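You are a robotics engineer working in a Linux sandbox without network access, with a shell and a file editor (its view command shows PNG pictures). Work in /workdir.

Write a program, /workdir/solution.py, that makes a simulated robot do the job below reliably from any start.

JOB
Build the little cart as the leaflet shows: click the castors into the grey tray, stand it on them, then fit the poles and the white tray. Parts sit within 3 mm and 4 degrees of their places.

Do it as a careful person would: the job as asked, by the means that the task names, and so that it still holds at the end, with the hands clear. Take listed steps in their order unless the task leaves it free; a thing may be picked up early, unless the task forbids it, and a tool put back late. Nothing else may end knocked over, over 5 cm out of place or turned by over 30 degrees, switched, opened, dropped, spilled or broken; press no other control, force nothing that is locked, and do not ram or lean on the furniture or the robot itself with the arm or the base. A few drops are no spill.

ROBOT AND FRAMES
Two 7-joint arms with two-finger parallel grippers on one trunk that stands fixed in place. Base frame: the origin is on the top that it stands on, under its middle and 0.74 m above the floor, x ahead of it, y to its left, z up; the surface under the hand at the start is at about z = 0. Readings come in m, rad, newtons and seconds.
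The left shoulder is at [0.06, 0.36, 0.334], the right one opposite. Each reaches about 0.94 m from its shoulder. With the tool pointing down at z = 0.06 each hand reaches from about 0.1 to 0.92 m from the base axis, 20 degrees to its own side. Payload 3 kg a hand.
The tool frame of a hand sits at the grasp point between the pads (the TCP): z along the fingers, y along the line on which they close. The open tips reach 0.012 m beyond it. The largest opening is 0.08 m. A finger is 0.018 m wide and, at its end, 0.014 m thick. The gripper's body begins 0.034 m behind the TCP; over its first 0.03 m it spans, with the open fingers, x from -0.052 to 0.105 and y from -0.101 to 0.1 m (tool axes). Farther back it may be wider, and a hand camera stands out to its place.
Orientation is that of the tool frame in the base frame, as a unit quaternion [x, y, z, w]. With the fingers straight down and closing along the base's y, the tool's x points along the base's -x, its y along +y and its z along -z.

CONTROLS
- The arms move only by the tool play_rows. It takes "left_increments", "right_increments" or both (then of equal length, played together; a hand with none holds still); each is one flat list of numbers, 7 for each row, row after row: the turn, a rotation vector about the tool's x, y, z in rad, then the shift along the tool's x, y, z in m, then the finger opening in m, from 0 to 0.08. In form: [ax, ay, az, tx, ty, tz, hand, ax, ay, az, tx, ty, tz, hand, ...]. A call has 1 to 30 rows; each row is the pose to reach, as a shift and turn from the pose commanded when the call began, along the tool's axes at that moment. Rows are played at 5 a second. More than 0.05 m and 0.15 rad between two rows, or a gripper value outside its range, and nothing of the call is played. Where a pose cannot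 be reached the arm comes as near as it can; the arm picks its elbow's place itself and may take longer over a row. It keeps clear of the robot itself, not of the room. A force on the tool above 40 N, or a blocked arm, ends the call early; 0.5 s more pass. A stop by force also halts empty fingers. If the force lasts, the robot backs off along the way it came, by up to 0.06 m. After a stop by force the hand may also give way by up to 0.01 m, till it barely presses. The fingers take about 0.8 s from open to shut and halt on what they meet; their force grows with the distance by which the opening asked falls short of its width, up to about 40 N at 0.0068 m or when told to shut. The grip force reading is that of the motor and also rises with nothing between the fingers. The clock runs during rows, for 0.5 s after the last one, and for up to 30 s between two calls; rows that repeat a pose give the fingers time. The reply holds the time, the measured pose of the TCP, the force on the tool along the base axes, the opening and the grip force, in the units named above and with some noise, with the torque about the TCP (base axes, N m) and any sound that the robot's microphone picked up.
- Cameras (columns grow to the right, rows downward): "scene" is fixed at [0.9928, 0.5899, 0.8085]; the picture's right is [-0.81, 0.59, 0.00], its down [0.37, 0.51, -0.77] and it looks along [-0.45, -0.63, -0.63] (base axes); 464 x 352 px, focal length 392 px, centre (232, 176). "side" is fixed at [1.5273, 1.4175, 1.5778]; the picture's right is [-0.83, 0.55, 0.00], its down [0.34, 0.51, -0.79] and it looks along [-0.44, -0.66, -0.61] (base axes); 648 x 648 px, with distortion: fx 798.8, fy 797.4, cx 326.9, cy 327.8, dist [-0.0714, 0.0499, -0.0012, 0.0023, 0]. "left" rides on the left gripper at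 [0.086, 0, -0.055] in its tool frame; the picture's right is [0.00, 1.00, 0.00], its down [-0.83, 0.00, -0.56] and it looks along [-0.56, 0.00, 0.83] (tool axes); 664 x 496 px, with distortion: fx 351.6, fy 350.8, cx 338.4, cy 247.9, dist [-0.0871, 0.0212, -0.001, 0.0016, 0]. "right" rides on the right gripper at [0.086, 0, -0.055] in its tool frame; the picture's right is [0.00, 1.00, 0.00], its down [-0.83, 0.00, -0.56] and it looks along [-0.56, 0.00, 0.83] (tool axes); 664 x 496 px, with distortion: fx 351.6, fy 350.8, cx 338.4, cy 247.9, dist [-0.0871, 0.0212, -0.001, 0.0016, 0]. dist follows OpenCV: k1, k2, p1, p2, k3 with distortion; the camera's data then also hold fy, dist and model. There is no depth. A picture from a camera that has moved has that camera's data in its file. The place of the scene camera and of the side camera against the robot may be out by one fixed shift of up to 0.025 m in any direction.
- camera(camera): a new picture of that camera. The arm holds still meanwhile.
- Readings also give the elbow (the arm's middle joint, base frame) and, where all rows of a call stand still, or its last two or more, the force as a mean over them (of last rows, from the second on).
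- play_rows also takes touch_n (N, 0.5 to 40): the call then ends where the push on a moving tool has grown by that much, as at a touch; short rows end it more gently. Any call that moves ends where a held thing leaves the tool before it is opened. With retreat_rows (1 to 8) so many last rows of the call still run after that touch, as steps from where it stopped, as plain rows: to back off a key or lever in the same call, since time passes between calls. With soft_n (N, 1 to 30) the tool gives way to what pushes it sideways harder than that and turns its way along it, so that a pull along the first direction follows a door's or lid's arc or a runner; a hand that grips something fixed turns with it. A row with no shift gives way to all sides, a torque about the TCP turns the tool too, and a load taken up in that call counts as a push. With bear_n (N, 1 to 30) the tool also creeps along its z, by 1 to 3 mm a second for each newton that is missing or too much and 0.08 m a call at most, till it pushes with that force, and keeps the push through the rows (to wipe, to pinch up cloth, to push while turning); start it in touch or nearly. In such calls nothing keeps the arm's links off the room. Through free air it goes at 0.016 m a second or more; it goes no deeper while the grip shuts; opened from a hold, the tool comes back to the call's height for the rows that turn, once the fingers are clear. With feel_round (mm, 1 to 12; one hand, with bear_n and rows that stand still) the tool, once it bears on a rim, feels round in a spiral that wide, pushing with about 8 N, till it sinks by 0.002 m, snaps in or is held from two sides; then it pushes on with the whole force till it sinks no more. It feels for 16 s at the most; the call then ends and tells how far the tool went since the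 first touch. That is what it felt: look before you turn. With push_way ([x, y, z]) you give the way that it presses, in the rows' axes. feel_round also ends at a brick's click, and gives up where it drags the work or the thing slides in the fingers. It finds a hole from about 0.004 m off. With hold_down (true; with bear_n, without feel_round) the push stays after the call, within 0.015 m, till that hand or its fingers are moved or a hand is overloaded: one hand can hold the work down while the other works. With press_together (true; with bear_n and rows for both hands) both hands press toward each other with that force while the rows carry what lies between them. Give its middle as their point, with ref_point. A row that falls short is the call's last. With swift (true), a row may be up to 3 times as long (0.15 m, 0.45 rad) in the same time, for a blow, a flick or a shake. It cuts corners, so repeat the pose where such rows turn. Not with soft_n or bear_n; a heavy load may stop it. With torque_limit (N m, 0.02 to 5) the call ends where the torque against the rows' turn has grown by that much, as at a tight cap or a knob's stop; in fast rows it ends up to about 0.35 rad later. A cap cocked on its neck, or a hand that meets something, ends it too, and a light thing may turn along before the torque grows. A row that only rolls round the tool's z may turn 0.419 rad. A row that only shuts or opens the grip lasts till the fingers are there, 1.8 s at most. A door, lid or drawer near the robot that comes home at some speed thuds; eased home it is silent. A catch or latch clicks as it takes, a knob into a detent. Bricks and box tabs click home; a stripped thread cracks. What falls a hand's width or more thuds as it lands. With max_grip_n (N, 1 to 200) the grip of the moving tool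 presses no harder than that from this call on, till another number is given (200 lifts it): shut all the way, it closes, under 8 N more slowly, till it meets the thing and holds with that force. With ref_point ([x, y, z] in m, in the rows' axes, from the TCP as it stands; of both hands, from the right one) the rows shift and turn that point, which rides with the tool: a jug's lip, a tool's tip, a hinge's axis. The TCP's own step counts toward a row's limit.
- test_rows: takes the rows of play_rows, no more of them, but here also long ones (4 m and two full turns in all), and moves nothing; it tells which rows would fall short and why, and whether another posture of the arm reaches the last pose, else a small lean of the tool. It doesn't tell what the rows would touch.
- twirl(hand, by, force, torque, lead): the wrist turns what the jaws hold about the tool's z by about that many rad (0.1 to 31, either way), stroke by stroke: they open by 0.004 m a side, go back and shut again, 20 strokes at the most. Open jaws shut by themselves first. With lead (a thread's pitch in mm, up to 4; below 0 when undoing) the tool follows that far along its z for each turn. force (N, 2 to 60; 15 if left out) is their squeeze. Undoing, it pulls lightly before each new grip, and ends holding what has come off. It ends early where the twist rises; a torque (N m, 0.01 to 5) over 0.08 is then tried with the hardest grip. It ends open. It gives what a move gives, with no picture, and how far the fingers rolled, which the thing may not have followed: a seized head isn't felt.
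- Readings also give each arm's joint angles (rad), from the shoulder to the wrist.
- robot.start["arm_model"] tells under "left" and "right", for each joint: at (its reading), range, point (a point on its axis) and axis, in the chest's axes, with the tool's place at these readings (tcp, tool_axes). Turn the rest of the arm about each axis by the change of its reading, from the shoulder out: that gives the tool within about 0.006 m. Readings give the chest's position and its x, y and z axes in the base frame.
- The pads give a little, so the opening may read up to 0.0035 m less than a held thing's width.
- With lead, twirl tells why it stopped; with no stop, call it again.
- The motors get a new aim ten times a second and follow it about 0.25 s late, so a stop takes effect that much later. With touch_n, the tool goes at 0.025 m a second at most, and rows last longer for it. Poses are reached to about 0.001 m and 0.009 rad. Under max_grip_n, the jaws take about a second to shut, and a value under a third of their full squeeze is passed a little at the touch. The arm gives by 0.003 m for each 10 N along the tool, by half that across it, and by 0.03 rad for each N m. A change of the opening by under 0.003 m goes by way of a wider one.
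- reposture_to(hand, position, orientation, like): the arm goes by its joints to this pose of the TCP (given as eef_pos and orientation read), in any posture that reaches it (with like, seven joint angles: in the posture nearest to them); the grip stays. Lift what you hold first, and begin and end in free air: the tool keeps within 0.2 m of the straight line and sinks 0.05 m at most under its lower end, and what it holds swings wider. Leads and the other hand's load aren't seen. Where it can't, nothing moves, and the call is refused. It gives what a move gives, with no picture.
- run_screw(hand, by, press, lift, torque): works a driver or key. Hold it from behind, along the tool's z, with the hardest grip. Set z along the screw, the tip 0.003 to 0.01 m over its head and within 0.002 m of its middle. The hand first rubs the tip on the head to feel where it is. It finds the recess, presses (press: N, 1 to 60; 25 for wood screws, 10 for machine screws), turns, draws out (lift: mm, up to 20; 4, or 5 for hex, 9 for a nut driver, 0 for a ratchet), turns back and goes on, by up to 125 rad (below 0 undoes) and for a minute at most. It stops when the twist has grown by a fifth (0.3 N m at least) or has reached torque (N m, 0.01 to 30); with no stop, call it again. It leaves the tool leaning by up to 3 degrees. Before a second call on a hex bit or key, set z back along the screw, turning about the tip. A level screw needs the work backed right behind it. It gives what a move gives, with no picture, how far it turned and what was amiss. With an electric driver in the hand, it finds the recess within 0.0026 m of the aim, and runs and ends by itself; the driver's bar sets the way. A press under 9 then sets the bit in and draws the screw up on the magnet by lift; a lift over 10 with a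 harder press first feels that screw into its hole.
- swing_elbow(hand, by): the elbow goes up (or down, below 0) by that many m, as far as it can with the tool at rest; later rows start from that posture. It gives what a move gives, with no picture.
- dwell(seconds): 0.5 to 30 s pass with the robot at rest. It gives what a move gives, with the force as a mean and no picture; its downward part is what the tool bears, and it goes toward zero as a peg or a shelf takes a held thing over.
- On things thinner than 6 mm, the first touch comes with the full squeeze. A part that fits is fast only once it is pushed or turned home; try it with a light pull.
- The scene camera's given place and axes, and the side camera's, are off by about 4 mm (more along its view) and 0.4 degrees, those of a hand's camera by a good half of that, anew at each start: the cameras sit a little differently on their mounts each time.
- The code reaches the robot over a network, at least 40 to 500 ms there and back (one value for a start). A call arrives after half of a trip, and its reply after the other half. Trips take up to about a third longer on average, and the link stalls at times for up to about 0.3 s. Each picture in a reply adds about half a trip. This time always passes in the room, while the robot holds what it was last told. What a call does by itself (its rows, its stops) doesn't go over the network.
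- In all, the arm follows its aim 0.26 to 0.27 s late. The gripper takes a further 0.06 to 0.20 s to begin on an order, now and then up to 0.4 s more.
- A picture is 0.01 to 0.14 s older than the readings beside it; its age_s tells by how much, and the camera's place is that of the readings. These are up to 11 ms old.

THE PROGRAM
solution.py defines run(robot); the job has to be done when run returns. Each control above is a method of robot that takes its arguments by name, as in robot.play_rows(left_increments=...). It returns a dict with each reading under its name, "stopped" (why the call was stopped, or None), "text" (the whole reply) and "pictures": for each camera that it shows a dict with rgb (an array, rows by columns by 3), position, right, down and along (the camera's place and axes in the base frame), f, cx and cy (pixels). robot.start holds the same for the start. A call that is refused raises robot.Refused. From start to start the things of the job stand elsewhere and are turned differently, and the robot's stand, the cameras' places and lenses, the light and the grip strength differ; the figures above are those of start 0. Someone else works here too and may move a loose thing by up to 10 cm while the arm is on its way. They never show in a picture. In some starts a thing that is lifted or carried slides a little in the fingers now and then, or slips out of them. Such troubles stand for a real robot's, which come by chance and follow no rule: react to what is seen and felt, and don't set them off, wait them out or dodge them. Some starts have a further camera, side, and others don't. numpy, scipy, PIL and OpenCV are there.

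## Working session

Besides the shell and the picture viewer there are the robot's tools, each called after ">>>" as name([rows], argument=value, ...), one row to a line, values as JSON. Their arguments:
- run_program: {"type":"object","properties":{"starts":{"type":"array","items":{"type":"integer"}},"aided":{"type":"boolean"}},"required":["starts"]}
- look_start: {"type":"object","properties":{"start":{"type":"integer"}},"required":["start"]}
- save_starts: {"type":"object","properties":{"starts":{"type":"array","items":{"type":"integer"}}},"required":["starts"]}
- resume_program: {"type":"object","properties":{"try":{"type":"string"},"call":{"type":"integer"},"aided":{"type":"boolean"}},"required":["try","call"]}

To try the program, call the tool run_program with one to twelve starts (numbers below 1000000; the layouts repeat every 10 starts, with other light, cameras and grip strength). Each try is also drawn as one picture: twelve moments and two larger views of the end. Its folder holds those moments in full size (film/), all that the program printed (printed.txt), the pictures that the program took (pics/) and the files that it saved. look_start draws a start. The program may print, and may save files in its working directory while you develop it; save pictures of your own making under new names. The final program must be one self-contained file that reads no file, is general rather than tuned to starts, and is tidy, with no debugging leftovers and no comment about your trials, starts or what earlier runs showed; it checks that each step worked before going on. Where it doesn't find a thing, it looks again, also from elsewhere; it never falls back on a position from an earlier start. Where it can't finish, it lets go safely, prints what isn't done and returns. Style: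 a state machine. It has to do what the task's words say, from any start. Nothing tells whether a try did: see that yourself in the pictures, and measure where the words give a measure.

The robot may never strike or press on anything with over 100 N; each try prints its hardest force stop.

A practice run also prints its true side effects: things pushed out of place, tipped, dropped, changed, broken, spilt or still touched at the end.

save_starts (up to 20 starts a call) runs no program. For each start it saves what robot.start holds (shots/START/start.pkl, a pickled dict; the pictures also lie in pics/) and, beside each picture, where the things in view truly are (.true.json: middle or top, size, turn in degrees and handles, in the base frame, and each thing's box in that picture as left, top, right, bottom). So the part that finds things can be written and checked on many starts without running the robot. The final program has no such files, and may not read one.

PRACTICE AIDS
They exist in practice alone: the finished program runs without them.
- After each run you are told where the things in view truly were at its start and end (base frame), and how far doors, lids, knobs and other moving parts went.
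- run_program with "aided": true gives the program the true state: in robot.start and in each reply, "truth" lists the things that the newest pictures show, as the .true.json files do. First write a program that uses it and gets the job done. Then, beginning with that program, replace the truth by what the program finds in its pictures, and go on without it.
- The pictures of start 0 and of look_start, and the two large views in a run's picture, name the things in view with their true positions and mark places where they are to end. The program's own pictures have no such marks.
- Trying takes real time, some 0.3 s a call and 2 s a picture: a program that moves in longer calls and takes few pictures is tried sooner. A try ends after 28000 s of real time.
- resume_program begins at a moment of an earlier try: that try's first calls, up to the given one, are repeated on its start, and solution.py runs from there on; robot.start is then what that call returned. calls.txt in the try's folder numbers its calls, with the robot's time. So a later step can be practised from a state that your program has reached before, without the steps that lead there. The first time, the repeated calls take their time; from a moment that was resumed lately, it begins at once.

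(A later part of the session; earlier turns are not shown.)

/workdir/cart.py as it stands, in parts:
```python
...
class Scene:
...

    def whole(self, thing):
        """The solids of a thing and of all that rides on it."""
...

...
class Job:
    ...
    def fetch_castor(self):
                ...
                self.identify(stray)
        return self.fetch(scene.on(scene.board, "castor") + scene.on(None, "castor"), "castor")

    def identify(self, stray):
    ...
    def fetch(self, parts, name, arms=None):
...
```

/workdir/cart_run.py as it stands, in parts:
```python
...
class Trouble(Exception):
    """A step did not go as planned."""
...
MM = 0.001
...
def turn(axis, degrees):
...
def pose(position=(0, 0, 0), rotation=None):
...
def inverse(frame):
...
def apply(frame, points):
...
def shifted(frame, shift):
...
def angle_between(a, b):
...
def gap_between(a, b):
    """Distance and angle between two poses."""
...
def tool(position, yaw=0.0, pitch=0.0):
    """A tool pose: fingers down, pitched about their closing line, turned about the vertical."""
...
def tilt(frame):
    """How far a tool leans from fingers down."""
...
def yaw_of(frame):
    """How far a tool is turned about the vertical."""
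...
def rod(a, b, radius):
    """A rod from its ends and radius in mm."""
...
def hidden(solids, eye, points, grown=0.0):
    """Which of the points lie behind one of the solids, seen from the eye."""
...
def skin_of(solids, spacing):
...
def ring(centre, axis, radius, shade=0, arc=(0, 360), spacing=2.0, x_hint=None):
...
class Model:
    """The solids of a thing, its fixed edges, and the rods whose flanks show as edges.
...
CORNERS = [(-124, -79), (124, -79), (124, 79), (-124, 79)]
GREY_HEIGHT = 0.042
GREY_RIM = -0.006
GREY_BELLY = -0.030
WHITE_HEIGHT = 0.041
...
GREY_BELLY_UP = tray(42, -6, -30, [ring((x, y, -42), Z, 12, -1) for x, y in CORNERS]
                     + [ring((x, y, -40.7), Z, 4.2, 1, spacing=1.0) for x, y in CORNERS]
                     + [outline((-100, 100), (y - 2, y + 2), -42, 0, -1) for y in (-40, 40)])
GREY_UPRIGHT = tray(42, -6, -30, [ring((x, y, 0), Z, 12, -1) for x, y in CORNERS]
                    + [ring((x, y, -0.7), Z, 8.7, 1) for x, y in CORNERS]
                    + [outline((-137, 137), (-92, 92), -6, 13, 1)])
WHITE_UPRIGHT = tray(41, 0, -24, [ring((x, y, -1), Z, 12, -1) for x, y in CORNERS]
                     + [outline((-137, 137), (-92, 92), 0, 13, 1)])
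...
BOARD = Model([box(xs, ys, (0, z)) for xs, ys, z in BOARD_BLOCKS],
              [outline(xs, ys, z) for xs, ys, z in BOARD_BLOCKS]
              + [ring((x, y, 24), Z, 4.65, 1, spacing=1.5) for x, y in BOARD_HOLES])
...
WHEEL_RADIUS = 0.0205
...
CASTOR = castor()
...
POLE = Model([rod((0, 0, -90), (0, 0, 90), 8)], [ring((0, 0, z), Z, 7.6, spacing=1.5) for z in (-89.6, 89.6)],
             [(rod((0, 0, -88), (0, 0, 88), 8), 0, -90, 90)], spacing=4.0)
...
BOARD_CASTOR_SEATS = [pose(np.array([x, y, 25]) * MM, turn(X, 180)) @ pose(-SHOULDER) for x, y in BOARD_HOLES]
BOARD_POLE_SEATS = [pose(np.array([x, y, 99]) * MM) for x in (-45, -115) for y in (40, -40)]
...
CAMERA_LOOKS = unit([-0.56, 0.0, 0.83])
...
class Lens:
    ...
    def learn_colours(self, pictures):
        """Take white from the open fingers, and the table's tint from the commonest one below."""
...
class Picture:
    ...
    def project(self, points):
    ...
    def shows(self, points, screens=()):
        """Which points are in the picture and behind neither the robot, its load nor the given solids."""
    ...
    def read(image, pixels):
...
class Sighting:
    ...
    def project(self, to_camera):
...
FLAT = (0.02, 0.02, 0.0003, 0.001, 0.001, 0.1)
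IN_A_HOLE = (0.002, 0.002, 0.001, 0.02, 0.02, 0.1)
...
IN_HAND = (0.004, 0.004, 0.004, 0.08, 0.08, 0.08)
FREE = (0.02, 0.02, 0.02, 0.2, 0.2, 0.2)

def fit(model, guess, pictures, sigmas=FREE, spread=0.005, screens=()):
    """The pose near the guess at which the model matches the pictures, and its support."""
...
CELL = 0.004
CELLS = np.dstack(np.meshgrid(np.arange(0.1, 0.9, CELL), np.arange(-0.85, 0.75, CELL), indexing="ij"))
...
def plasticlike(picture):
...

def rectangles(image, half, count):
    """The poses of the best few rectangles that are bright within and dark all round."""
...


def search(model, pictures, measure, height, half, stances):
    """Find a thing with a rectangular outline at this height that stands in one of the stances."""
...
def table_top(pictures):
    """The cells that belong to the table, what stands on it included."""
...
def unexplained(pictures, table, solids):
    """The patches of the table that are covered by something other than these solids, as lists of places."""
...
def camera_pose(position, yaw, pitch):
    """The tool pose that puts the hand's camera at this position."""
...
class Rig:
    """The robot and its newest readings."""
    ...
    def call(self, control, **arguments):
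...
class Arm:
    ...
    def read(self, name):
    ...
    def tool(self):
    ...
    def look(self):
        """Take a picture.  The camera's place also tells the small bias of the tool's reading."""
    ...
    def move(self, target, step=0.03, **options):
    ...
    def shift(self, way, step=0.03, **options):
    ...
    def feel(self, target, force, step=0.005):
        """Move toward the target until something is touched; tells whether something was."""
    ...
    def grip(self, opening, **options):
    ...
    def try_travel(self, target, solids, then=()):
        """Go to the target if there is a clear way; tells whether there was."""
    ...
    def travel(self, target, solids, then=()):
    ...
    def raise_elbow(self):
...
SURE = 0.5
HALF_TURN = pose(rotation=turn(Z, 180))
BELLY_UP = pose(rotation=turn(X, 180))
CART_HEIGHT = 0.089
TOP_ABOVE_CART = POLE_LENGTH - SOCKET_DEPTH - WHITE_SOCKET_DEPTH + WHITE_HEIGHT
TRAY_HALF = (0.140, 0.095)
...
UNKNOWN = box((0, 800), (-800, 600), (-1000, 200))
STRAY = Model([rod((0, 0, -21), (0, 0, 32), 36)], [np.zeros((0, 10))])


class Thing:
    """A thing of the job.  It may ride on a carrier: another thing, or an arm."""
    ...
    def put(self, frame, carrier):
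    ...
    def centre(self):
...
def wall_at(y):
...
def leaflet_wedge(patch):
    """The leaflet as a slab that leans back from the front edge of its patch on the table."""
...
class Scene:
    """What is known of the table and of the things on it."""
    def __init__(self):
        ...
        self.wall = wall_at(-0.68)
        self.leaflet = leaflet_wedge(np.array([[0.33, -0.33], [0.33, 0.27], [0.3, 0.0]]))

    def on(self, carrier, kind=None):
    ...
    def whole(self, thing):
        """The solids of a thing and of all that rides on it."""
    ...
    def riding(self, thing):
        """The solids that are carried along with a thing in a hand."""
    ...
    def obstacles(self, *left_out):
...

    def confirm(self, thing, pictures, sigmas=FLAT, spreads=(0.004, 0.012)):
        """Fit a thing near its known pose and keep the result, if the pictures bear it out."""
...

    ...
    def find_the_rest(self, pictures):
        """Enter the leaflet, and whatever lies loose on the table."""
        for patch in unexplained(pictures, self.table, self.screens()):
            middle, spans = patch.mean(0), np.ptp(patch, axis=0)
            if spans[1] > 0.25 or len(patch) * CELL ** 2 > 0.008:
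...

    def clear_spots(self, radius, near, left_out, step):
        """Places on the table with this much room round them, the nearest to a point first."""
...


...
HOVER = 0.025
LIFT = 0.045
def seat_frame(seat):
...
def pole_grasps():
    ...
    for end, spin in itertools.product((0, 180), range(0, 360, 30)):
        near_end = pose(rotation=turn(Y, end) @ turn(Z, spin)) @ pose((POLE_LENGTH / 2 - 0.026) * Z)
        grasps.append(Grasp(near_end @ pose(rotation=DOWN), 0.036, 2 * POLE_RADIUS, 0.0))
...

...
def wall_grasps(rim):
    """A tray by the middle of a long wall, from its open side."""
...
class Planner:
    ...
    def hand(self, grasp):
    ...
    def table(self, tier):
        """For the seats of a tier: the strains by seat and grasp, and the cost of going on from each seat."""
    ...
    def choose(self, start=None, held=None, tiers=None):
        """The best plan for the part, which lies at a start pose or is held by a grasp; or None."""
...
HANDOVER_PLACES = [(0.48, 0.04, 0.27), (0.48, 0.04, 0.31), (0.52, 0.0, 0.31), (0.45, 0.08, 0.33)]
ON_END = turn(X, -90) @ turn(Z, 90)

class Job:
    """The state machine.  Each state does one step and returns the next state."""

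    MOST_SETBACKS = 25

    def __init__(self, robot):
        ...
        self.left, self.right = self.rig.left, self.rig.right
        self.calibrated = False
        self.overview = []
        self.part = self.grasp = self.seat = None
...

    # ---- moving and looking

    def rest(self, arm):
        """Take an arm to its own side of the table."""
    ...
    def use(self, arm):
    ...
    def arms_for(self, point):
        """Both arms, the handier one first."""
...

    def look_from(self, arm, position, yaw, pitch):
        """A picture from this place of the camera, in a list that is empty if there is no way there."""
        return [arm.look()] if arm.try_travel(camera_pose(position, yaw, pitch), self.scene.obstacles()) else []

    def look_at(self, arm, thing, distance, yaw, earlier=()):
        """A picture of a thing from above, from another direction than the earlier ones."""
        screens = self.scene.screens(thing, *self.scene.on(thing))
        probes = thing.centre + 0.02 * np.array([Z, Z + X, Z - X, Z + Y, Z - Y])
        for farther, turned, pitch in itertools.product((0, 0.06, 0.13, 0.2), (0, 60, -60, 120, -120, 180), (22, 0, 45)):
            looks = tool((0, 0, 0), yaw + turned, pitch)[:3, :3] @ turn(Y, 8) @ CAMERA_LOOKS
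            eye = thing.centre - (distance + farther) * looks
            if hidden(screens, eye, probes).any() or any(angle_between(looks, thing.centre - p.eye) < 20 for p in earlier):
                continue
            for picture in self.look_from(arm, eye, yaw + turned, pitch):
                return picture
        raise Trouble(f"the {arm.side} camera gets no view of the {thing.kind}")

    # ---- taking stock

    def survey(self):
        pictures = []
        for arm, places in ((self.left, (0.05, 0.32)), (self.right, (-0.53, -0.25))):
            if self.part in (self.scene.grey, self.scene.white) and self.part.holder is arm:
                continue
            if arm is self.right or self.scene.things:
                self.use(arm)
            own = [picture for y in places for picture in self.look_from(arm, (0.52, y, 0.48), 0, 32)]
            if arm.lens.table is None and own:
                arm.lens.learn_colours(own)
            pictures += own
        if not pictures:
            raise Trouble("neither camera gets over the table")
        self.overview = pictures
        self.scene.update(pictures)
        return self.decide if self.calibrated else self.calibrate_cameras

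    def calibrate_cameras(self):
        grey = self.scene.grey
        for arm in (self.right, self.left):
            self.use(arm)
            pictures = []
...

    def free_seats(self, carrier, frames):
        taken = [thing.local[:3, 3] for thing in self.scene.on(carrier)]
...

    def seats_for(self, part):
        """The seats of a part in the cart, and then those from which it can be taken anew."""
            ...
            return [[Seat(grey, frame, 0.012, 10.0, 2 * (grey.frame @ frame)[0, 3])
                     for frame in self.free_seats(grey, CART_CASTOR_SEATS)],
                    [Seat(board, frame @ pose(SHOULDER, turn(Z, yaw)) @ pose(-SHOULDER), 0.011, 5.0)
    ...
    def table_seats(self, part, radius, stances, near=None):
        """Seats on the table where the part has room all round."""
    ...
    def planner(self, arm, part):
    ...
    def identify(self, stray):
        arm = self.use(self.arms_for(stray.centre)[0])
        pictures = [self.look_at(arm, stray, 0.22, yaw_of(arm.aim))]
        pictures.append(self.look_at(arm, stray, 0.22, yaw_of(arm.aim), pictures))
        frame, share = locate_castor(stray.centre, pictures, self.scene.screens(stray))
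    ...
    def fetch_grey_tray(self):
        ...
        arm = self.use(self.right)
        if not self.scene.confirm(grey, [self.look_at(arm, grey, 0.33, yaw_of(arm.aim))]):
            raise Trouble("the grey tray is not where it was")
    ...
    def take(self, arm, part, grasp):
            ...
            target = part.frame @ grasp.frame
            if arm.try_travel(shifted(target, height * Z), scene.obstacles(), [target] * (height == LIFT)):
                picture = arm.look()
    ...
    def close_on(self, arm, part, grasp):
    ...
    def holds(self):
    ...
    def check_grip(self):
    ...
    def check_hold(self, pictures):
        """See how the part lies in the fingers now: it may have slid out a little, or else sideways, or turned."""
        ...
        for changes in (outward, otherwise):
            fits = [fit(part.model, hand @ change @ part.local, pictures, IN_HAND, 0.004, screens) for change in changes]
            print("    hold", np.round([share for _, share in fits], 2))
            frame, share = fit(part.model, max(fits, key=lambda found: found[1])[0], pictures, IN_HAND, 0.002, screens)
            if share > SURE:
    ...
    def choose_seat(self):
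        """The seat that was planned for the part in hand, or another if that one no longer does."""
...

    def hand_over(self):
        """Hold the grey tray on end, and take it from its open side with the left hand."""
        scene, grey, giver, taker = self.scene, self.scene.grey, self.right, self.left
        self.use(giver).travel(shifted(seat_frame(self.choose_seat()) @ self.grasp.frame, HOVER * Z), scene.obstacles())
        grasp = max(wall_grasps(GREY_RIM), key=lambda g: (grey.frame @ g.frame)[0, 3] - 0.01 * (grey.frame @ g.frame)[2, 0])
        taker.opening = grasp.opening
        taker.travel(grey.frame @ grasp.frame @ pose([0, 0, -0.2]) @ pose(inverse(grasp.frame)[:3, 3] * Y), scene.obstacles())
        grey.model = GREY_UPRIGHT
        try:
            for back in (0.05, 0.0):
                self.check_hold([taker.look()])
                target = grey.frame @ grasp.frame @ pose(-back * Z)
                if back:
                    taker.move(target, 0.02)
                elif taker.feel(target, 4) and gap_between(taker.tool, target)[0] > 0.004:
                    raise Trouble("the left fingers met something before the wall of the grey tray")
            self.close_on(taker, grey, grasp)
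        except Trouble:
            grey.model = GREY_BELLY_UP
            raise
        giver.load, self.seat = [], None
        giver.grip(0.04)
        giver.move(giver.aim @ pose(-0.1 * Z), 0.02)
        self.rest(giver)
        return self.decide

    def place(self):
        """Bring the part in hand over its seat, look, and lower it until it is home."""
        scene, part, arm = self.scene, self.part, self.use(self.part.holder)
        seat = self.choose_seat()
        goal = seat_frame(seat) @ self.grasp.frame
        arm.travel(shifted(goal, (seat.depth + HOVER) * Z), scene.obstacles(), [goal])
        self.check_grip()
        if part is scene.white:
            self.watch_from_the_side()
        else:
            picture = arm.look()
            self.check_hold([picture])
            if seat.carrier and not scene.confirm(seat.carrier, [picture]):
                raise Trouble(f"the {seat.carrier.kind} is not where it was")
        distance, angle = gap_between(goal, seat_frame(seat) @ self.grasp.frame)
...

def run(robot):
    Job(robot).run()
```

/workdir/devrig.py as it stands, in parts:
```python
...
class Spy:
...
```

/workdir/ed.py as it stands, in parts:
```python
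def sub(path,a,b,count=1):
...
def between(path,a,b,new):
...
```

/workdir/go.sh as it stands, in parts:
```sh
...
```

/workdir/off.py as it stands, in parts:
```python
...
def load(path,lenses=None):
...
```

```bash
cd /workdir && cat > e2.py <<'EOF'
from ed import *
sub(G,'POLE_LENGTH / 2 - 0.026','POLE_LENGTH / 2 - 0.021')
between(F,'    def confirm(self','    def clear_spots','''    def confirm(self, thing, pictures, sigmas=FLAT, spreads=(0.004, 0.012), pivot=None):
        """Fit a thing near its known pose and keep the result, if the pictures bear it out."""
        screens = self.screens(thing) + self.riding(thing)
        best, share = thing.frame, 0.0
        for spread in spreads:
            frame, share_now = fit(thing.model, thing.frame, pictures, sigmas, spread, screens, pivot)
            if share_now > share:
                best, share = frame, share_now
            if share > 0.7:
                break
        if share > SURE:
            thing.put(best, thing.carrier)
        return share > SURE

    def confirm_standing(self, part, pictures):
        """The same for a part that stands in a hole, where it may lean.  One good picture will do."""
        foot = part.frame @ pose(-0.075 * (part.kind == "pole") * np.sign(part.frame[2, 2]) * Z)
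        choices = [pictures] + [[picture] for picture in pictures] * (len(pictures) > 1)
        return any(self.confirm(part, chosen, IN_A_HOLE, (0.003, 0.008), foot) for chosen in choices)

    def in_view(self, thing, pictures):
        points = apply(thing.frame, thing.model.edges[:, :3])
        return np.any([picture.shows(points) for picture in pictures], axis=0).mean() > 0.6

    def stays(self, thing, pictures):
        """Whether nothing speaks against a tray or the board being where it was."""
        return thing in self.things and bool(
            thing.holder or not self.in_view(thing, pictures) or self.confirm(thing, pictures))

    def update(self, pictures):
        """Take stock from pictures of the table.  What is in a hand, in the cart or out of view is kept."""
        self.things = [thing for thing in self.things if thing in (self.board, self.grey, self.white)
                       or thing.holder or thing.carrier is self.grey or not self.in_view(thing, pictures)]
        self.table |= table_top(pictures)
        self.wall = wall_at(CELLS[self.table > 0][:, 1].min())
        self.find_board(pictures)
        self.find_trays(pictures)
        self.find_the_rest(pictures)
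        self.unknown = []

    def enter(self, thing, frame, pictures):
        """Enter a tray or the board at this pose, if the pictures bear it out."""
        if thing is not self.board and frame[:3, 0] @ thing.frame[:3, 0] < 0:
            frame = frame @ HALF_TURN
        self.things = [other for other in self.things if other is not thing]
        thing.put(frame, None)
        if not self.confirm(thing, pictures):
            raise Trouble(f"the {thing.kind} is not found")
        self.things.append(thing)

    def find_board(self, pictures):
        """Find the board, and the parts that stand in its holes."""
        board = self.board
        if not self.stays(board, pictures):
            self.enter(board, search(BOARD, pictures, woodlike, 0.009, (0.155, 0.095), (pose(), HALF_TURN))[0], pictures)
        parts = [Thing("pole", POLE, board.frame @ seat, board) for seat in self.free_seats(board, BOARD_POLE_SEATS)]
        parts += [Thing("castor", CASTOR, board.frame @ seat, board) for seat in self.free_seats(board, BOARD_CASTOR_SEATS)]
        parts = [part for part in parts if self.in_view(part, pictures)
                 and covered(pictures, np.array([[*part.centre[:2], z] for z in np.linspace(0.048, 0.064, 5)]))]
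        self.things += parts
        for part in parts:
            if not self.confirm_standing(part, pictures):
                self.things.remove(part)
                if part.kind == "pole":
                    self.things.append(Thing("unknown", ANY_POLE, part.frame, board))

    def find_trays(self, pictures):
        def best(*choices):
            found = [(search(model, pictures, plasticlike, stance[2, 3] + rim, TRAY_HALF, [stance]), model)
                     for model, stance, rim in choices]
            (frame, _), model = max(found, key=lambda result: result[0][1])
            return frame, model

        grey, white = self.grey, self.white
        if not self.stays(white, pictures):
            heights = [WHITE_HEIGHT] + [CART_HEIGHT + TOP_ABOVE_CART] * (len(self.on(grey, "pole")) == 4)
            self.enter(white, best(*[(WHITE_UPRIGHT, pose(height * Z), 0) for height in heights])[0], pictures)
            if white.centre[2] > CART_HEIGHT:
                grey.put(shifted(white.frame, -TOP_ABOVE_CART * Z), None)
                white.put(white.frame, grey)
        if white.carrier is not grey and not self.stays(grey, pictures):
            stances = [(GREY_BELLY_UP, BELLY_UP, -GREY_BELLY)]
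            if len(self.on(grey, "castor")) == 4:
                stances.append((GREY_UPRIGHT, pose(CART_HEIGHT * Z), GREY_RIM))
            frame, grey.model = best(*stances)
            self.enter(grey, frame, pictures)

    def find_the_rest(self, pictures):
        """Enter the leaflet, and whatever lies loose on the table."""
        for patch in unexplained(pictures, self.table, self.screens()):
            middle, spans = patch.mean(0), np.ptp(patch, axis=0)
            if spans[1] > 0.25 or len(patch) * CELL ** 2 > 0.008:
                if self.leaflet is ANY_LEAFLET:
                    self.leaflet = leaflet_wedge(patch)
            else:
                self.things.append(Thing("stray", STRAY, pose([*middle, WHEEL_RADIUS])))

    def free_seats(self, carrier, frames):
        taken = [thing.local[:3, 3] for thing in self.on(carrier)]
        return [frame for frame in frames if all(np.linalg.norm(frame[:3, 3] - other) > 0.03 for other in taken)]

''')
sub(F,'''STRAY = Model([rod((0, 0, -21), (0, 0, 32), 36)], [np.zeros((0, 10))])
''','''STRAY = Model([rod((0, 0, -21), (0, 0, 32), 36)], [ring((0, 0, 0), Z, 20)])
ANY_POLE = Model([rod((0, 0, -90), (0, 0, 90), 24)], [ring((0, 0, 0), Z, 8)])
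''')
sub(F,'''        self.leaflet = leaflet_wedge(np.array([[0.33, -0.33], [0.33, 0.27], [0.3, 0.0]]))
''','''        self.leaflet, self.leaflet_seen = leaflet_wedge(np.array([[0.33, -0.33], [0.33, 0.27], [0.3, 0.0]])), False
''')
sub(F,'''                if self.leaflet is ANY_LEAFLET:
                    self.leaflet = leaflet_wedge(patch)
''','''                self.leaflet = leaflet_wedge(patch) if whole_table else self.leaflet
''')
sub(F,'''leaflet_wedge(np.array([[0.33, -0.33], [0.33, 0.27], [0.3, 0.0]])), False''','''leaflet_wedge(np.array([[0.33, -0.33], [0.33, 0.27], [0.3, 0.0]]))''')
sub(F,'self.leaflet, self.leaflet_seen =','self.leaflet =')
sub(F,'''        for patch in unexplained(pictures, self.table, self.screens()):
''','''        whole_table = not any(picture.load for picture in pictures) and not self.upright
        for patch in unexplained(pictures, self.table, self.screens()):
''')
sub(D,'''def rectangles(''','''def covered(pictures, points):
    """Whether neither wood nor table shows at these points in any picture."""
    return all(p.read(plasticlike(p), p.project(points)).mean() > 0.5 for p in pictures if p.shows(points).all())


def rectangles(''')

between(H,'    MOST_SETBACKS','    # ---- moving and looking','''    MOST_STEPS = 400
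    MOST_SETBACKS = 8

    def __init__(self, robot):
        self.rig, self.scene = Rig(robot), Scene()
        self.left, self.right = self.rig.left, self.rig.right
        self.calibrated = False
        self.overview = []
        self.part = self.grasp = self.seat = None
        self.misses = 0
        self.setbacks = 0

    def run(self, state=None):
        state = state or self.survey
        for _ in range(self.MOST_STEPS):
            try:
                state = state()
            except Trouble as trouble:
                self.setbacks += 1
                print(f"{state.__name__}: {trouble}")
                state = self.recover if self.setbacks <= self.MOST_SETBACKS else None
            if state is None:
                break
        self.finish()

''')
between(H,'    def look_from(','    def calibrate_cameras','''    def look_from(self, arm, position, yaw, pitch):
        """A picture from this place of the camera, in a list that is empty if there is no way there."""
        there = arm.try_travel(camera_pose(position, yaw, pitch), self.scene.obstacles(), least_room=0.02)
        return [arm.look()] if there else []

    def look_toward(self, arm, point, screens, choices, earlier=()):
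        """The same for the first choice of distance, yaw and pitch that gives a new and open view of a point."""
        probes = point + 0.02 * np.array([Z, Z + X, Z - X, Z + Y, Z - Y])
        for distance, yaw, pitch in choices:
            looks = tool((0, 0, 0), yaw, pitch)[:3, :3] @ turn(Y, 8) @ CAMERA_LOOKS
            eye = point - distance * looks
            if hidden(screens, eye, probes).any() or any(angle_between(looks, point - p.eye) < 20 for p in earlier):
                continue
            for picture in self.look_from(arm, eye, yaw, pitch):
                return [picture]
        return []

    def look_at(self, arm, thing, distance, earlier=()):
        """A picture of a thing from above, from another direction than the earlier ones."""
        choices = itertools.product(distance + np.array([0, 0.06, 0.13, 0.2]),
                                    yaw_of(arm.aim) + np.array([0, 60, -60, 120, -120, 180]), (22, 0, 45))
        screens = self.scene.screens(thing, *self.scene.on(thing))
        for picture in self.look_toward(arm, thing.centre, screens, choices, earlier):
            return picture
        raise Trouble(f"the {arm.side} camera gets no view of the {thing.kind}")

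    def side_views(self, arm, point):
        """Pictures of a point from the arm's own side of the table, from low down and from higher up."""
        yaws = -arm.sign * np.array([90, 65, 115, 40])
        return [picture for pitch in (-35, -10)
                for picture in self.look_toward(arm, point, [], itertools.product((0.38, 0.31, 0.46), yaws, [pitch]))]

    # ---- taking stock

    def survey(self):
        """Look at the whole table; after each further setback from other places."""
        x, aside, yaw = SURVEY_PLACES[max(self.setbacks - 1, 0) % len(SURVEY_PLACES)]
        busy = self.part.holder if self.part in (self.scene.grey, self.scene.white) else None
        pictures = []
        for arm, places in ((self.left, (0.05, 0.32)), (self.right, (-0.53, -0.25))):
            if arm is busy:
                continue
            if not busy and (arm is self.right or self.scene.things):
                self.use(arm)
            own = [picture for y in places for picture in self.look_from(arm, (x, y + aside, 0.48), yaw, 32)]
            if arm.lens.table is None and own:
                arm.lens.learn_colours(own)
            pictures += own
        if not pictures:
            raise Trouble("neither camera gets over the table")
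        self.overview = pictures
        self.scene.update(pictures)
        return self.decide if self.calibrated else self.calibrate_cameras

''')
sub(H,'''ON_END =''','''SURVEY_PLACES = [(0.52, 0.0, 0), (0.44, 0.08, 0), (0.60, -0.05, 0), (0.50, 0.05, 30)]
ON_END =''')
sub(H,'''        self.calibrated = False
''','''        self.calibrated = self.built = False
''')
between(H,'    def free_seats','    def seats_for','')
for k in range(3): sub(H,'self.free_seats(','scene.free_seats(')
sub(H,'''[self.look_at(arm, stray, 0.22, yaw_of(arm.aim))]''','[self.look_at(arm, stray, 0.22)]')
sub(H,'''self.look_at(arm, stray, 0.22, yaw_of(arm.aim), pictures)''','self.look_at(arm, stray, 0.22, pictures)')
sub(H,'''self.look_at(arm, grey, 0.33, yaw_of(arm.aim))''','self.look_at(arm, grey, 0.33)')
sub(H,'''            if arm.try_travel(shifted(target, height * Z), scene.obstacles(), [target] * (height == LIFT)):''',
'''            if arm.try_travel(shifted(target, height * Z), scene.obstacles(), [target] * (height == LIFT), 0.1 * height):''')
sub(H,'''            fits = [fit(part.model, hand @ change @ part.local, pictures, IN_HAND, 0.004, screens) for change in changes]''',
'''            fits = [fit(part.model, hand @ change @ part.local, pictures, IN_HAND, 0.004, screens, hand) for change in changes]''')
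sub(H,'''pictures, IN_HAND, 0.002, screens)''','''pictures, IN_HAND, 0.002, screens, hand)''')
between(H,'    def hand_over(self','def run(robot)','''    def hand_over(self):
        """Hold the grey tray on end, and take it from its open side with the left hand."""
        scene, grey, giver, taker = self.scene, self.scene.grey, self.right, self.left
        self.use(giver).travel(shifted(seat_frame(self.choose_seat()) @ self.grasp.frame, HOVER * Z), scene.obstacles())
        self.check_grip()
        grasp = max(wall_grasps(GREY_RIM), key=lambda g: (grey.frame @ g.frame)[0, 3] - 0.01 * (grey.frame @ g.frame)[2, 0])
        taker.opening = grasp.opening
        facing = grey.frame @ grasp.frame @ pose(inverse(grasp.frame)[:3, 3] * Y - 0.2 * Z)
        taker.travel(facing, scene.obstacles())
        grey.model = GREY_UPRIGHT
        try:
            self.check_hold([taker.look()])
            taker.move(grey.frame @ grasp.frame @ pose(-0.05 * Z), 0.02)
            self.check_hold([taker.look()])
            target = grey.frame @ grasp.frame
            if taker.feel(target, 4) and gap_between(taker.tool, target)[0] > 0.004:
                raise Trouble("the left fingers met something before the wall of the grey tray")
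            self.close_on(taker, grey, grasp)
        except Trouble:
            grey.model = GREY_BELLY_UP
            taker.move(taker.aim @ pose(-0.06 * Z), 0.02)
            raise
        giver.load, self.seat = [], None
        giver.grip(0.04)
        giver.move(giver.aim @ pose(-0.1 * Z), 0.02)
        return self.decide

    def place(self):
        """Bring the part in hand over its seat, look, and lower it until it is home.

        The other hand's camera is called in for a tray, and for a part that has missed its seat.
        """
        scene, part, arm = self.scene, self.part, self.use(self.part.holder)
        self.check_grip()
        seat = self.choose_seat()
        goal = seat_frame(seat) @ self.grasp.frame
        arm.travel(shifted(goal, (seat.depth + HOVER) * Z), scene.obstacles(), [goal])
        self.check_grip()
        is_tray = part in (scene.grey, scene.white)
        pictures = [] if is_tray else [arm.look()]
        if is_tray or self.misses:
            pictures += self.side_views(arm.other, seat_frame(seat)[:3, 3] - 0.04 * Z)
        self.misses += 1
        self.check_hold(pictures)
        if seat.carrier and not scene.confirm(seat.carrier, pictures):
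            raise Trouble(f"the {seat.carrier.kind} is not where it was")
        if part is scene.white:
            for pole in scene.on(scene.grey, "pole"):
                before = pole.frame
                print("  pole", scene.confirm_standing(pole, pictures), apply(pole.frame, 0.09 * Z * np.sign(pole.frame[2, 2])) - apply(before, 0.09 * Z * np.sign(before[2, 2])), pole.local[:3, 3])
        distance, angle = gap_between(goal, seat_frame(seat) @ self.grasp.frame)
        if distance < 0.012 and angle < 8 and self.lower(seat):
            self.let_go(seat)
            return self.decide
        if self.misses % 4 == 0:
            raise Trouble(f"the {part.kind} does not go home")
        return self.place

    def lower(self, seat):
        """Lower the part into its seat; tells whether it is home."""
        arm = self.part.holder
        goal = seat_frame(seat) @ self.grasp.frame
        arm.move(shifted(goal, (seat.depth + HOVER) * Z), 0.01)
        arm.feel(shifted(goal, (seat.depth + 0.005) * Z), 3)
        print("  miss", np.round((arm.tool - goal)[:3, 3] * 1000, 1))
        arm.heard_click = False
        arm.feel(shifted(goal, -(0.003 if seat.depth else 0.015) * Z), seat.force, 0.002)
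        high = arm.tool[2, 3] - goal[2, 3]
        print("  high", round(high * 1000, 1), arm.heard_click, arm.read("wrist_force"))
        self.check_grip()
        must_click = self.part.kind == "castor" and seat.carrier is self.scene.grey
        if arm.heard_click if must_click else high < (0.004 if seat.depth else 0.012):
            return True
        arm.move(shifted(goal, (seat.depth + HOVER) * Z), 0.008)
        return False

    def let_go(self, seat):
        part, arm = self.part, self.part.holder
        part.put(seat_frame(seat), seat.carrier)
        self.part, self.seat, arm.load = None, None, []
        if self.scene.grey in (part, seat.carrier):
            self.setbacks = 0
        arm.grip(self.grasp.opening)
        arm.shift(0.06 * Z, 0.02)
        if tilt(arm.aim) > 20:
            arm.raise_elbow()

    # ---- ending

    def inspect(self):
        """See that the white tray is down on all four poles."""
        scene, white = self.scene, self.scene.white
        pictures = self.side_views(self.use(self.arms_for(white.centre)[0]), white.centre - 0.04 * Z)
        if not (scene.confirm(scene.grey, pictures) and scene.confirm(white, pictures, TILTED)):
            raise Trouble("the cart is not where it was")
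        print("  gaps", self.gaps() * 1000, white.local[:3, 3])
        self.built = self.gaps().max() < 0.0025
        return None if self.built else self.press_white_tray

    def gaps(self):
        """How far the white tray stands above its place at each corner."""
        return apply(self.scene.white.local, POSTS)[:, 2] - TOP_ABOVE_CART

    def press_white_tray(self):
        """Press on the corner that stands highest.  If that has not helped, the tray is fitted anew."""
        scene, white = self.scene, self.scene.white
        self.misses += 1
        if self.misses % 4 == 0:
            white.put(white.frame, None)
            return self.decide
        corner = apply(white.frame, POSTS)[self.gaps().argmax()]
        arm = self.use(self.arms_for(corner)[0])
        arm.grip(0.0)
        arm.travel(tool(corner + 0.03 * Z, yaw_of(arm.aim)), scene.obstacles())
        arm.feel(shifted(arm.aim, -0.045 * Z), 15)
        arm.shift(0.04 * Z)
        return self.inspect

    def recover(self):
        """Give up a part that is no longer in the fingers, and take stock anew."""
        if self.part and not self.holds():
            part, arm = self.part, self.part.holder
            self.part, self.seat, arm.load = None, None, []
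            part.put(part.frame, None)
            self.scene.things.remove(part)
            arm.grip(self.grasp.opening)
        self.scene.unknown = [UNKNOWN]
        return self.survey

    def set_down(self):
        """Put the part in hand on a clear spot of the table, just as it hangs."""
        part, arm = self.part, self.part.holder
        lowest = skin_of(self.scene.whole(part), 0.01)[:, 2].min()
        stance = pose((part.centre[2] - lowest) * Z, part.frame[:3, :3])
        for seat in self.table_seats(part, 0.05, [stance]):
            if arm.try_travel(shifted(seat_frame(seat) @ self.grasp.frame, HOVER * Z), self.scene.obstacles()):
                self.lower(seat) and self.let_go(seat)
                return

    def finish(self):
        """Leave the hands empty and clear of the work, and tell how far the job has got."""
        self.scene.unknown = []
        steps = [self.set_down] * bool(self.part and self.holds())
        for step in steps + [lambda: self.rest(self.left), lambda: self.rest(self.right)]:
            try:
                step()
            except Trouble as trouble:
                print(f"finish: {trouble}")
        scene = self.scene
        undone = [(len(scene.on(scene.grey, "castor")) < 4, "clicking in the castors"),
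                  (not scene.upright, "standing the grey tray on its castors"),
                  (len(scene.on(scene.grey, "pole")) < 4, "fitting the poles"),
                  (True, "fitting the white tray")]
        print("The cart is built." if self.built else "Not done: " + ", ".join(step for open_, step in undone if open_) + ".")


''')
sub(C,'FREE = (','TILTED = (0.005, 0.005, 0.01, 0.08, 0.08, 0.05)\nFREE = (')
sub(B,'GREY_HEIGHT = 0.042','POSTS = np.array([(x, y, 0) for x, y in CORNERS]) * MM\nGREY_HEIGHT = 0.042')
EOF
python e2.py && cat > devrun.py <<'EOF'
"""dev entry: runs cart.Job under the Spy, tracing states and fits into trace.txt"""
import sys; sys.path.insert(0,'/workdir')
from devrig import *
import importlib.util, shutil, traceback, re
def load_cart():
    shutil.copy('/workdir/cart_run.py','cart_used.py')
    spec=importlib.util.spec_from_file_location('cart','cart_used.py'); m=importlib.util.module_from_spec(spec); sys.modules['cart']=m; spec.loader.exec_module(m); return m
STATES='survey calibrate_cameras fetch_castor fetch_grey_tray fetch_pole fetch_white_tray hand_over place inspect press_white_tray recover finish seek_pole seek_castor'.split()
MODELS='GREY_BELLY_UP GREY_UPRIGHT WHITE_UPRIGHT BOARD CASTOR POLE STRAY ANY_POLE'.split()
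def relink(cart,job):
    sc=job.scene
    for t in sc.things+[sc.grey,sc.white,sc.board]:
        for n in MODELS:
            m=getattr(cart,n,None)
            if m and getattr(t.model,'name',None)==n: t.model=m
def instrument(cart,spy,job):
    t0=time.time(); cart.Job.MOST_SETBACKS=int(open('/workdir/setbacks').read())
    for n in MODELS:
        if hasattr(cart,n): getattr(cart,n).name=n
    def wrap(name):
        f=getattr(cart.Job,name)
        def g(self):
            spy.tag=name; print(f'== {name} call {spy.calls} pic {spy.n} t {spy.rd["t"]:.0f} real {time.time()-t0:.0f} cpu {time.process_time():.0f}',flush=True)
            rig=job.rig; r=rig.robot; rd=rig.reading; rig.robot=None; rig.reading={k:v for k,v in rd.items() if k!='pictures'}
            ov=job.overview; job.overview=ov if name=='calibrate_cameras' else []; pickle.dump((name,job),open(f"state{spy.calls}.pkl","wb")); job.overview=ov; rig.robot=r; rig.reading=rd
            return f(self)
        g.__name__=name; setattr(cart.Job,name,g)
    for n in STATES:
        if hasattr(cart.Job,n): wrap(n)
    cf=cart.Scene.confirm; fit=cart.fit; last=[]
    def fit2(*a,**k):
        r=fit(*a,**k); last.append(round(r[1],2)); return r
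    cart.fit=fit2
    def confirm(self,thing,pictures,*a,**k):
        last.clear(); b=thing.frame; r=cf(self,thing,pictures,*a,**k); d,ang=cart.gap_between(b,thing.frame)
        if spy.tag not in('survey','calibrate_cameras') or thing.kind not in('pole','castor'): print(f'    fit {thing.kind} pic{spy.n-1} {last} moved {d*1000:.1f} {ang:.1f} -> {desc(thing.frame)}')
        return r
    cart.Scene.confirm=confirm
    up=cart.Scene.update
    def update(self,pictures):
        up(self,pictures); print('    things',' '.join(f"{t.kind[:3]}@{getattr(t.carrier,'kind',getattr(t.carrier,'side','-'))[:2]}"+(f'{np.round(t.centre*1000)}' if t.carrier is None else '') for t in self.things))
    cart.Scene.update=update
def traced(spy,f):
    out=sys.stdout; sys.stdout=open('trace.txt','w',buffering=1)
    try: f()
    except Exception: traceback.print_exc(file=sys.stdout); print('CRASH')
    sys.stdout.close(); sys.stdout=out
    lines=open('trace.txt').read().split('\n')
    bad=[l[:90] for l in lines if re.match(r'^[a-z_]+: |The cart|Not done|CRASH|\w+Error',l)]
    print('; '.join(bad[:7]+bad[7:][-2:]), '| t',spy.rd['t'],'calls',spy.calls)
def run(robot):
    cart=load_cart(); spy=Spy(robot,False); job=cart.Job(spy); instrument(cart,spy,job); traced(spy,job.run)
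def resume(robot,path,hook=None):
    cart=load_cart(); spy=Spy(robot,False); name,job=pickle.load(open(path,'rb')); job.rig.robot=spy; job.rig.call('dwell',seconds=0.5)
    spy.calls=int(re.findall(r'state(\d+)',path)[0])+1
    relink(cart,job); instrument(cart,spy,job)
    def go():
        n=(hook(cart,job) if hook else None) or name
        job.run(getattr(job,n))
    traced(spy,go)
EOF
cat > t7.py <<'EOF'
from off import *
import sys, devrun
sys.modules['cart']=cart
def state(path):
    name,job=pickle.load(open('runs/'+path,'rb')); devrun.relink(cart,job); sc=job.scene
    for t in sc.things+[sc.grey,sc.white,sc.board]:
        if not hasattr(t.model,'name'):
          for n in devrun.MODELS:
            m=getattr(cart,n,None)
            if m and m.edges.shape==t.model.edges.shape and np.allclose(m.edges,t.model.edges): t.model=m
    return job
def show(job,arm,part):
    t=time.time(); pl=job.planner(arm,part); t1=time.time(); plan=pl.choose(part.frame)
    print(arm.side,part.kind,part.centre,part.frame[:3,2],'time',round(t1-t,1),round(time.time()-t1,1),[len(x) for x in pl.tiers],len(pl.grasps))
    if plan:
        a,b=part.frame@plan.grasp.frame,seat_frame(plan.seat)@plan.grasp.frame
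        print('   tilts',round(tilt(a)),round(tilt(b)),'yaws',round(yaw_of(a)),round(yaw_of(b)),plan.grasp[1:],'seat',getattr(plan.seat.carrier,'kind',None),seat_frame(plan.seat)[:3,3],seat_frame(plan.seat)[:3,2])
    return plan
EOF
cat > t13.py <<'EOF'
from t7 import *
cal=pickle.load(open('v/cal.pkl','rb'))
for s in range(10):
    pics,l=load(f'008_start{s}',cal[s][0]); S=[p for p in pics if p.tag=='survey']
    for h in l: l[h].learn_colours([p for p in S if p.hand==h])
    sc=Scene(); t=time.time(); sc.update(S); t1=time.time(); a=[x.kind[:3] for x in sc.things]; sc.update(S)
    print(s,round(t1-t,1),round(time.time()-t1,1),a==[x.kind[:3] for x in sc.things] or sorted(a)==sorted(x.kind[:3] for x in sc.things),a,[np.round(x.centre,3) for x in sc.on(None,'stray')])
EOF
python t13.py; python t9.py 0 1 2>&1 | tail -22
```

```text
0 16.3 7.0 True ['boa', 'pol', 'pol', 'pol', 'pol', 'cas', 'cas', 'cas', 'whi', 'gre', 'str'] [array([ 0.561, -0.527,  0.02 ])]
1 14.3 4.9 True ['boa', 'pol', 'pol', 'pol', 'pol', 'cas', 'cas', 'whi', 'gre', 'str', 'str', 'str'] [array([0.281, 0.09 , 0.02 ]), array([ 0.323, -0.522,  0.02 ]), array([ 0.7  , -0.191,  0.02 ])]
2 20.7 10.7 True ['boa', 'pol', 'pol', 'pol', 'pol', 'cas', 'cas', 'cas', 'cas', 'whi', 'gre', 'str'] [array([ 0.285, -0.121,  0.02 ])]
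3 15.3 6.8 True ['boa', 'pol', 'pol', 'pol', 'cas', 'cas', 'whi', 'gre', 'str', 'str'] [array([ 0.329, -0.359,  0.02 ]), array([ 0.542, -0.613,  0.02 ])]
4 17.1 8.4 True ['boa', 'pol', 'pol', 'pol', 'pol', 'cas', 'cas', 'cas', 'cas', 'whi', 'gre'] []
5 13.8 4.8 True ['boa', 'pol', 'pol', 'pol', 'pol', 'cas', 'cas', 'whi', 'gre', 'str', 'str'] [array([ 0.443, -0.514,  0.02 ]), array([ 0.69, -0.42,  0.02])]
6 13.6 8.4 True ['boa', 'pol', 'pol', 'pol', 'pol', 'cas', 'cas', 'cas', 'whi', 'gre', 'str'] [array([ 0.369, -0.614,  0.02 ])]
7 11.2 3.0 True ['boa', 'pol', 'pol', 'pol', 'cas', 'cas', 'whi', 'gre', 'str', 'str'] [array([ 0.446, -0.562,  0.02 ]), array([ 0.575, -0.332,  0.02 ])]
8 8.3 3.5 True ['boa', 'pol', 'pol', 'pol', 'cas', 'cas', 'cas', 'whi', 'gre', 'str'] [array([ 0.554, -0.551,  0.02 ])]
9 9.4 3.7 True ['boa', 'pol', 'pol', 'pol', 'cas', 'cas', 'cas', 'whi', 'gre', 'str'] [array([ 0.369, -0.596,  0.02 ])]
Traceback (most recent call last):
  File "/workdir/t9.py", line 29, in <module>
    plan=show(job,job.right,part)
  File "/workdir/t7.py", line 13, in show
    t=time.time(); pl=job.planner(arm,part); t1=time.time(); plan=pl.choose(part.frame)
                                                                  ~~~~~~~~~^^^^^^^^^^^^
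  File "/workdir/cart.py", line 1432, in choose
    approaches[way] = self.approach(start, grasp)
                      ~~~~~~~~~~~~~^^^^^^^^^^^^^^
  File "/workdir/cart.py", line 1396, in approach
    route = Router(arm, self.hand(grasp), self.around).route(arm.aim, arm.joints, above, [start @ grasp.frame, above])
            ~~~~~~^^^^^^^^^^^^^^^^^^^^^^^^^^^^^^^^^^^^
  File "/workdir/cart.py", line 880, in __init__
    self.solids = solids + arm.other.solids + arm.other.placed(arm.other.load)
                           ^^^^^^^^^^^^^^^^
  File "/workdir/cart.py", line 989, in solids
    return self.placed(HAND_SOLIDS + finger_solids(self.width)) + self.chain.links(self.joints)
                                                                  ~~~~~~~~~~~~~~~~^^^^^^^^^^^^^
  File "/workdir/cart.py", line 848, in links
    spine = np.vstack([points[1:4], points[4] + self.mirror * self.FOREARM[[0, 2, 4, 6]] @ directions[4:6]]) / MM
                                                ^^^^^^^^^^^
AttributeError: 'Chain' object has no attribute 'mirror'
```

```bash
cd /workdir && rm v/job*.pkl; cat > t14.py <<'EOF'
from t7 import *
cal=pickle.load(open('v/cal.pkl','rb'))
import cProfile,pstats
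for s in (3,7,8,9):
    pics,l=load(f'008_start{s}',cal[s][0]); S=[p for p in pics if p.tag=='survey']
    for h in l: l[h].learn_colours([p for p in S if p.hand==h])
    sc=Scene(); sc.enter(sc.board, search(BOARD, S, woodlike, 0.009, (0.155, 0.095), (pose(), HALF_TURN))[0], S)
    for seat in BOARD_POLE_SEATS+BOARD_CASTOR_SEATS:
        c=(sc.board.frame@seat)[:3,3]; pts=np.array([[*c[:2], z] for z in np.linspace(0.048, 0.064, 5)])
        print(s,c,sc.in_view(Thing('pole',POLE,sc.board.frame@seat),S),[round(float(p.read(plasticlike(p),p.project(pts)).mean()),2) for p in S if p.shows(pts).all()])
cProfile.run('sc.update(S)','v/prof'); pstats.Stats('v/prof').sort_stats('cumtime').print_stats(16)
EOF
python t14.py | cut -c1-150; uptime
```

```text
3 [ 0.4653 -0.3623  0.0992] True [0.79, 0.46, 0.67]
3 [ 0.4652 -0.4423  0.0992] True [0.57, 0.69]
3 [ 0.3953 -0.3622  0.0992] True [0.8, 0.52, 0.65]
3 [ 0.3952 -0.4422  0.0992] True [0.59, 0.67]
3 [ 0.6153 -0.3625  0.0517] True [0.0, 0.0, 0.0]
3 [ 0.6152 -0.4425  0.0517] True [0.77, 0.93]
3 [ 0.5353 -0.3624  0.0517] True [0.0, 0.0, 0.0]
3 [ 0.5352 -0.4424  0.0517] True [0.77, 0.94]
7 [ 0.4639 -0.4132  0.0995] True [0.8, 0.45, 0.75]
7 [ 0.4637 -0.4932  0.0995] True [0.59, 0.74]
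7 [ 0.3939 -0.413   0.0995] True [0.54, 0.75]
7 [ 0.3937 -0.493   0.0995] True [0.62, 0.73]
7 [ 0.6139 -0.4135  0.052 ] True [0.0, 0.0, 0.0]
7 [ 0.6137 -0.4935  0.052 ] True [0.78, 0.96]
7 [ 0.5339 -0.4133  0.052 ] True [0.0, 0.0, 0.0]
7 [ 0.5337 -0.4933  0.052 ] True [0.78, 0.96]
8 [ 0.4648 -0.3618  0.0993] True [0.81, 0.48, 0.7]
8 [ 0.4649 -0.4418  0.0993] True [0.59, 0.72]
8 [ 0.3948 -0.362   0.0993] True [0.8, 0.56, 0.67]
8 [ 0.3949 -0.442   0.0993] True [0.61, 0.71]
8 [ 0.6148 -0.3616  0.0517] True [0.99, 0.94, 0.85]
8 [ 0.6149 -0.4416  0.0517] True [0.8, 0.96]
8 [ 0.5348 -0.3617  0.0518] True [0.0, 0.0, 0.0]
8 [ 0.5349 -0.4417  0.0518] True [0.8, 0.91]
9 [ 0.4656 -0.3631  0.0996] True [0.81, 0.41, 0.65]
9 [ 0.4656 -0.4431  0.0996] True [0.58, 0.72]
9 [ 0.3956 -0.3631  0.0996] True [0.79, 0.61, 0.66]
9 [ 0.3956 -0.4431  0.0996] True [0.59, 0.69]
9 [ 0.6156 -0.3632  0.0521] True [0.98, 0.92, 0.86]
9 [ 0.6156 -0.4432  0.0521] True [0.81, 0.94]
9 [ 0.5356 -0.3631  0.0521] True [0.0, 0.0, 0.0]
9 [ 0.5356 -0.4431  0.0521] True [0.81, 0.94]
Mon Dec 21 22:01:53 2026    v/prof

         1882035 function calls (1881721 primitive calls) in 8.891 seconds

   Ordered by: cumulative time
   List reduced from 280 to 16 due to restriction <16>

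   ncalls  tottime  percall  cumtime  percall filename:lineno(function)
        1    0.000    0.000    8.891    8.891 {built-in method builtins.exec}
        1    0.000    0.000    8.891    8.891 <string>:1(<module>)
        1    0.001    0.001    8.891    8.891 /workdir/cart.py:1205(update)
       18    0.001    0.000    7.002    0.389 /workdir/cart.py:624(fit)
       18    0.091    0.005    6.995    0.389 /workdir/cart.py:575(adjust)
      177    0.010    0.000    5.995    0.034 /workdir/cart.py:586(sight)
      708    0.078    0.000    5.930    0.008 /workdir/cart.py:550(__init__)
        1    0.000    0.000    5.446    5.446 /workdir/cart.py:1242(find_trays)
        2    0.000    0.000    4.586    2.293 /workdir/cart.py:1243(best)
        2    0.000    0.000    4.586    2.293 /workdir/cart.py:694(search)
        9    0.000    0.000    3.619    0.402 /workdir/cart.py:1176(confirm)
        1    0.000    0.000    3.037    3.037 /workdir/cart.py:1226(find_board)
      708    0.317    0.000    2.837    0.004 /workdir/cart.py:272(seen_from)
        6    0.000    0.000    2.571    0.428 /workdir/cart.py:1190(confirm_standing)
        7    0.000    0.000    2.570    0.367 {built-in method builtins.any}
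       12    0.000    0.000    2.570    0.214 /workdir/cart.py:1194(<genexpr>)


 22:01:54 up  3:41,  0 users,  load average: 0.83, 0.60, 0.46
```

```bash
cd /workdir && python - <<'EOF'
from ed import *
sub(D,'.mean() > 0.5 for p in pictures if','.mean() > 0.25 for p in pictures if')
between(H,'        scene = self.scene\n        if not scene.on(scene.board, "castor")','        return self.fetch(scene.on(scene.board, "castor")','''        scene = self.scene
        for stray in sorted(scene.on(None, "stray"), key=lambda thing: -thing.centre[0]):
            if scene.count("castor") < 4 and not scene.on(scene.board, "castor"):
                self.identify(stray)
''')
sub(F,'''    def whole(self''','''    def count(self, kind):
        return sum(thing.kind == kind for thing in self.things)

    def whole(self''')
EOF
sh go.sh
```

```text
(no output)
```

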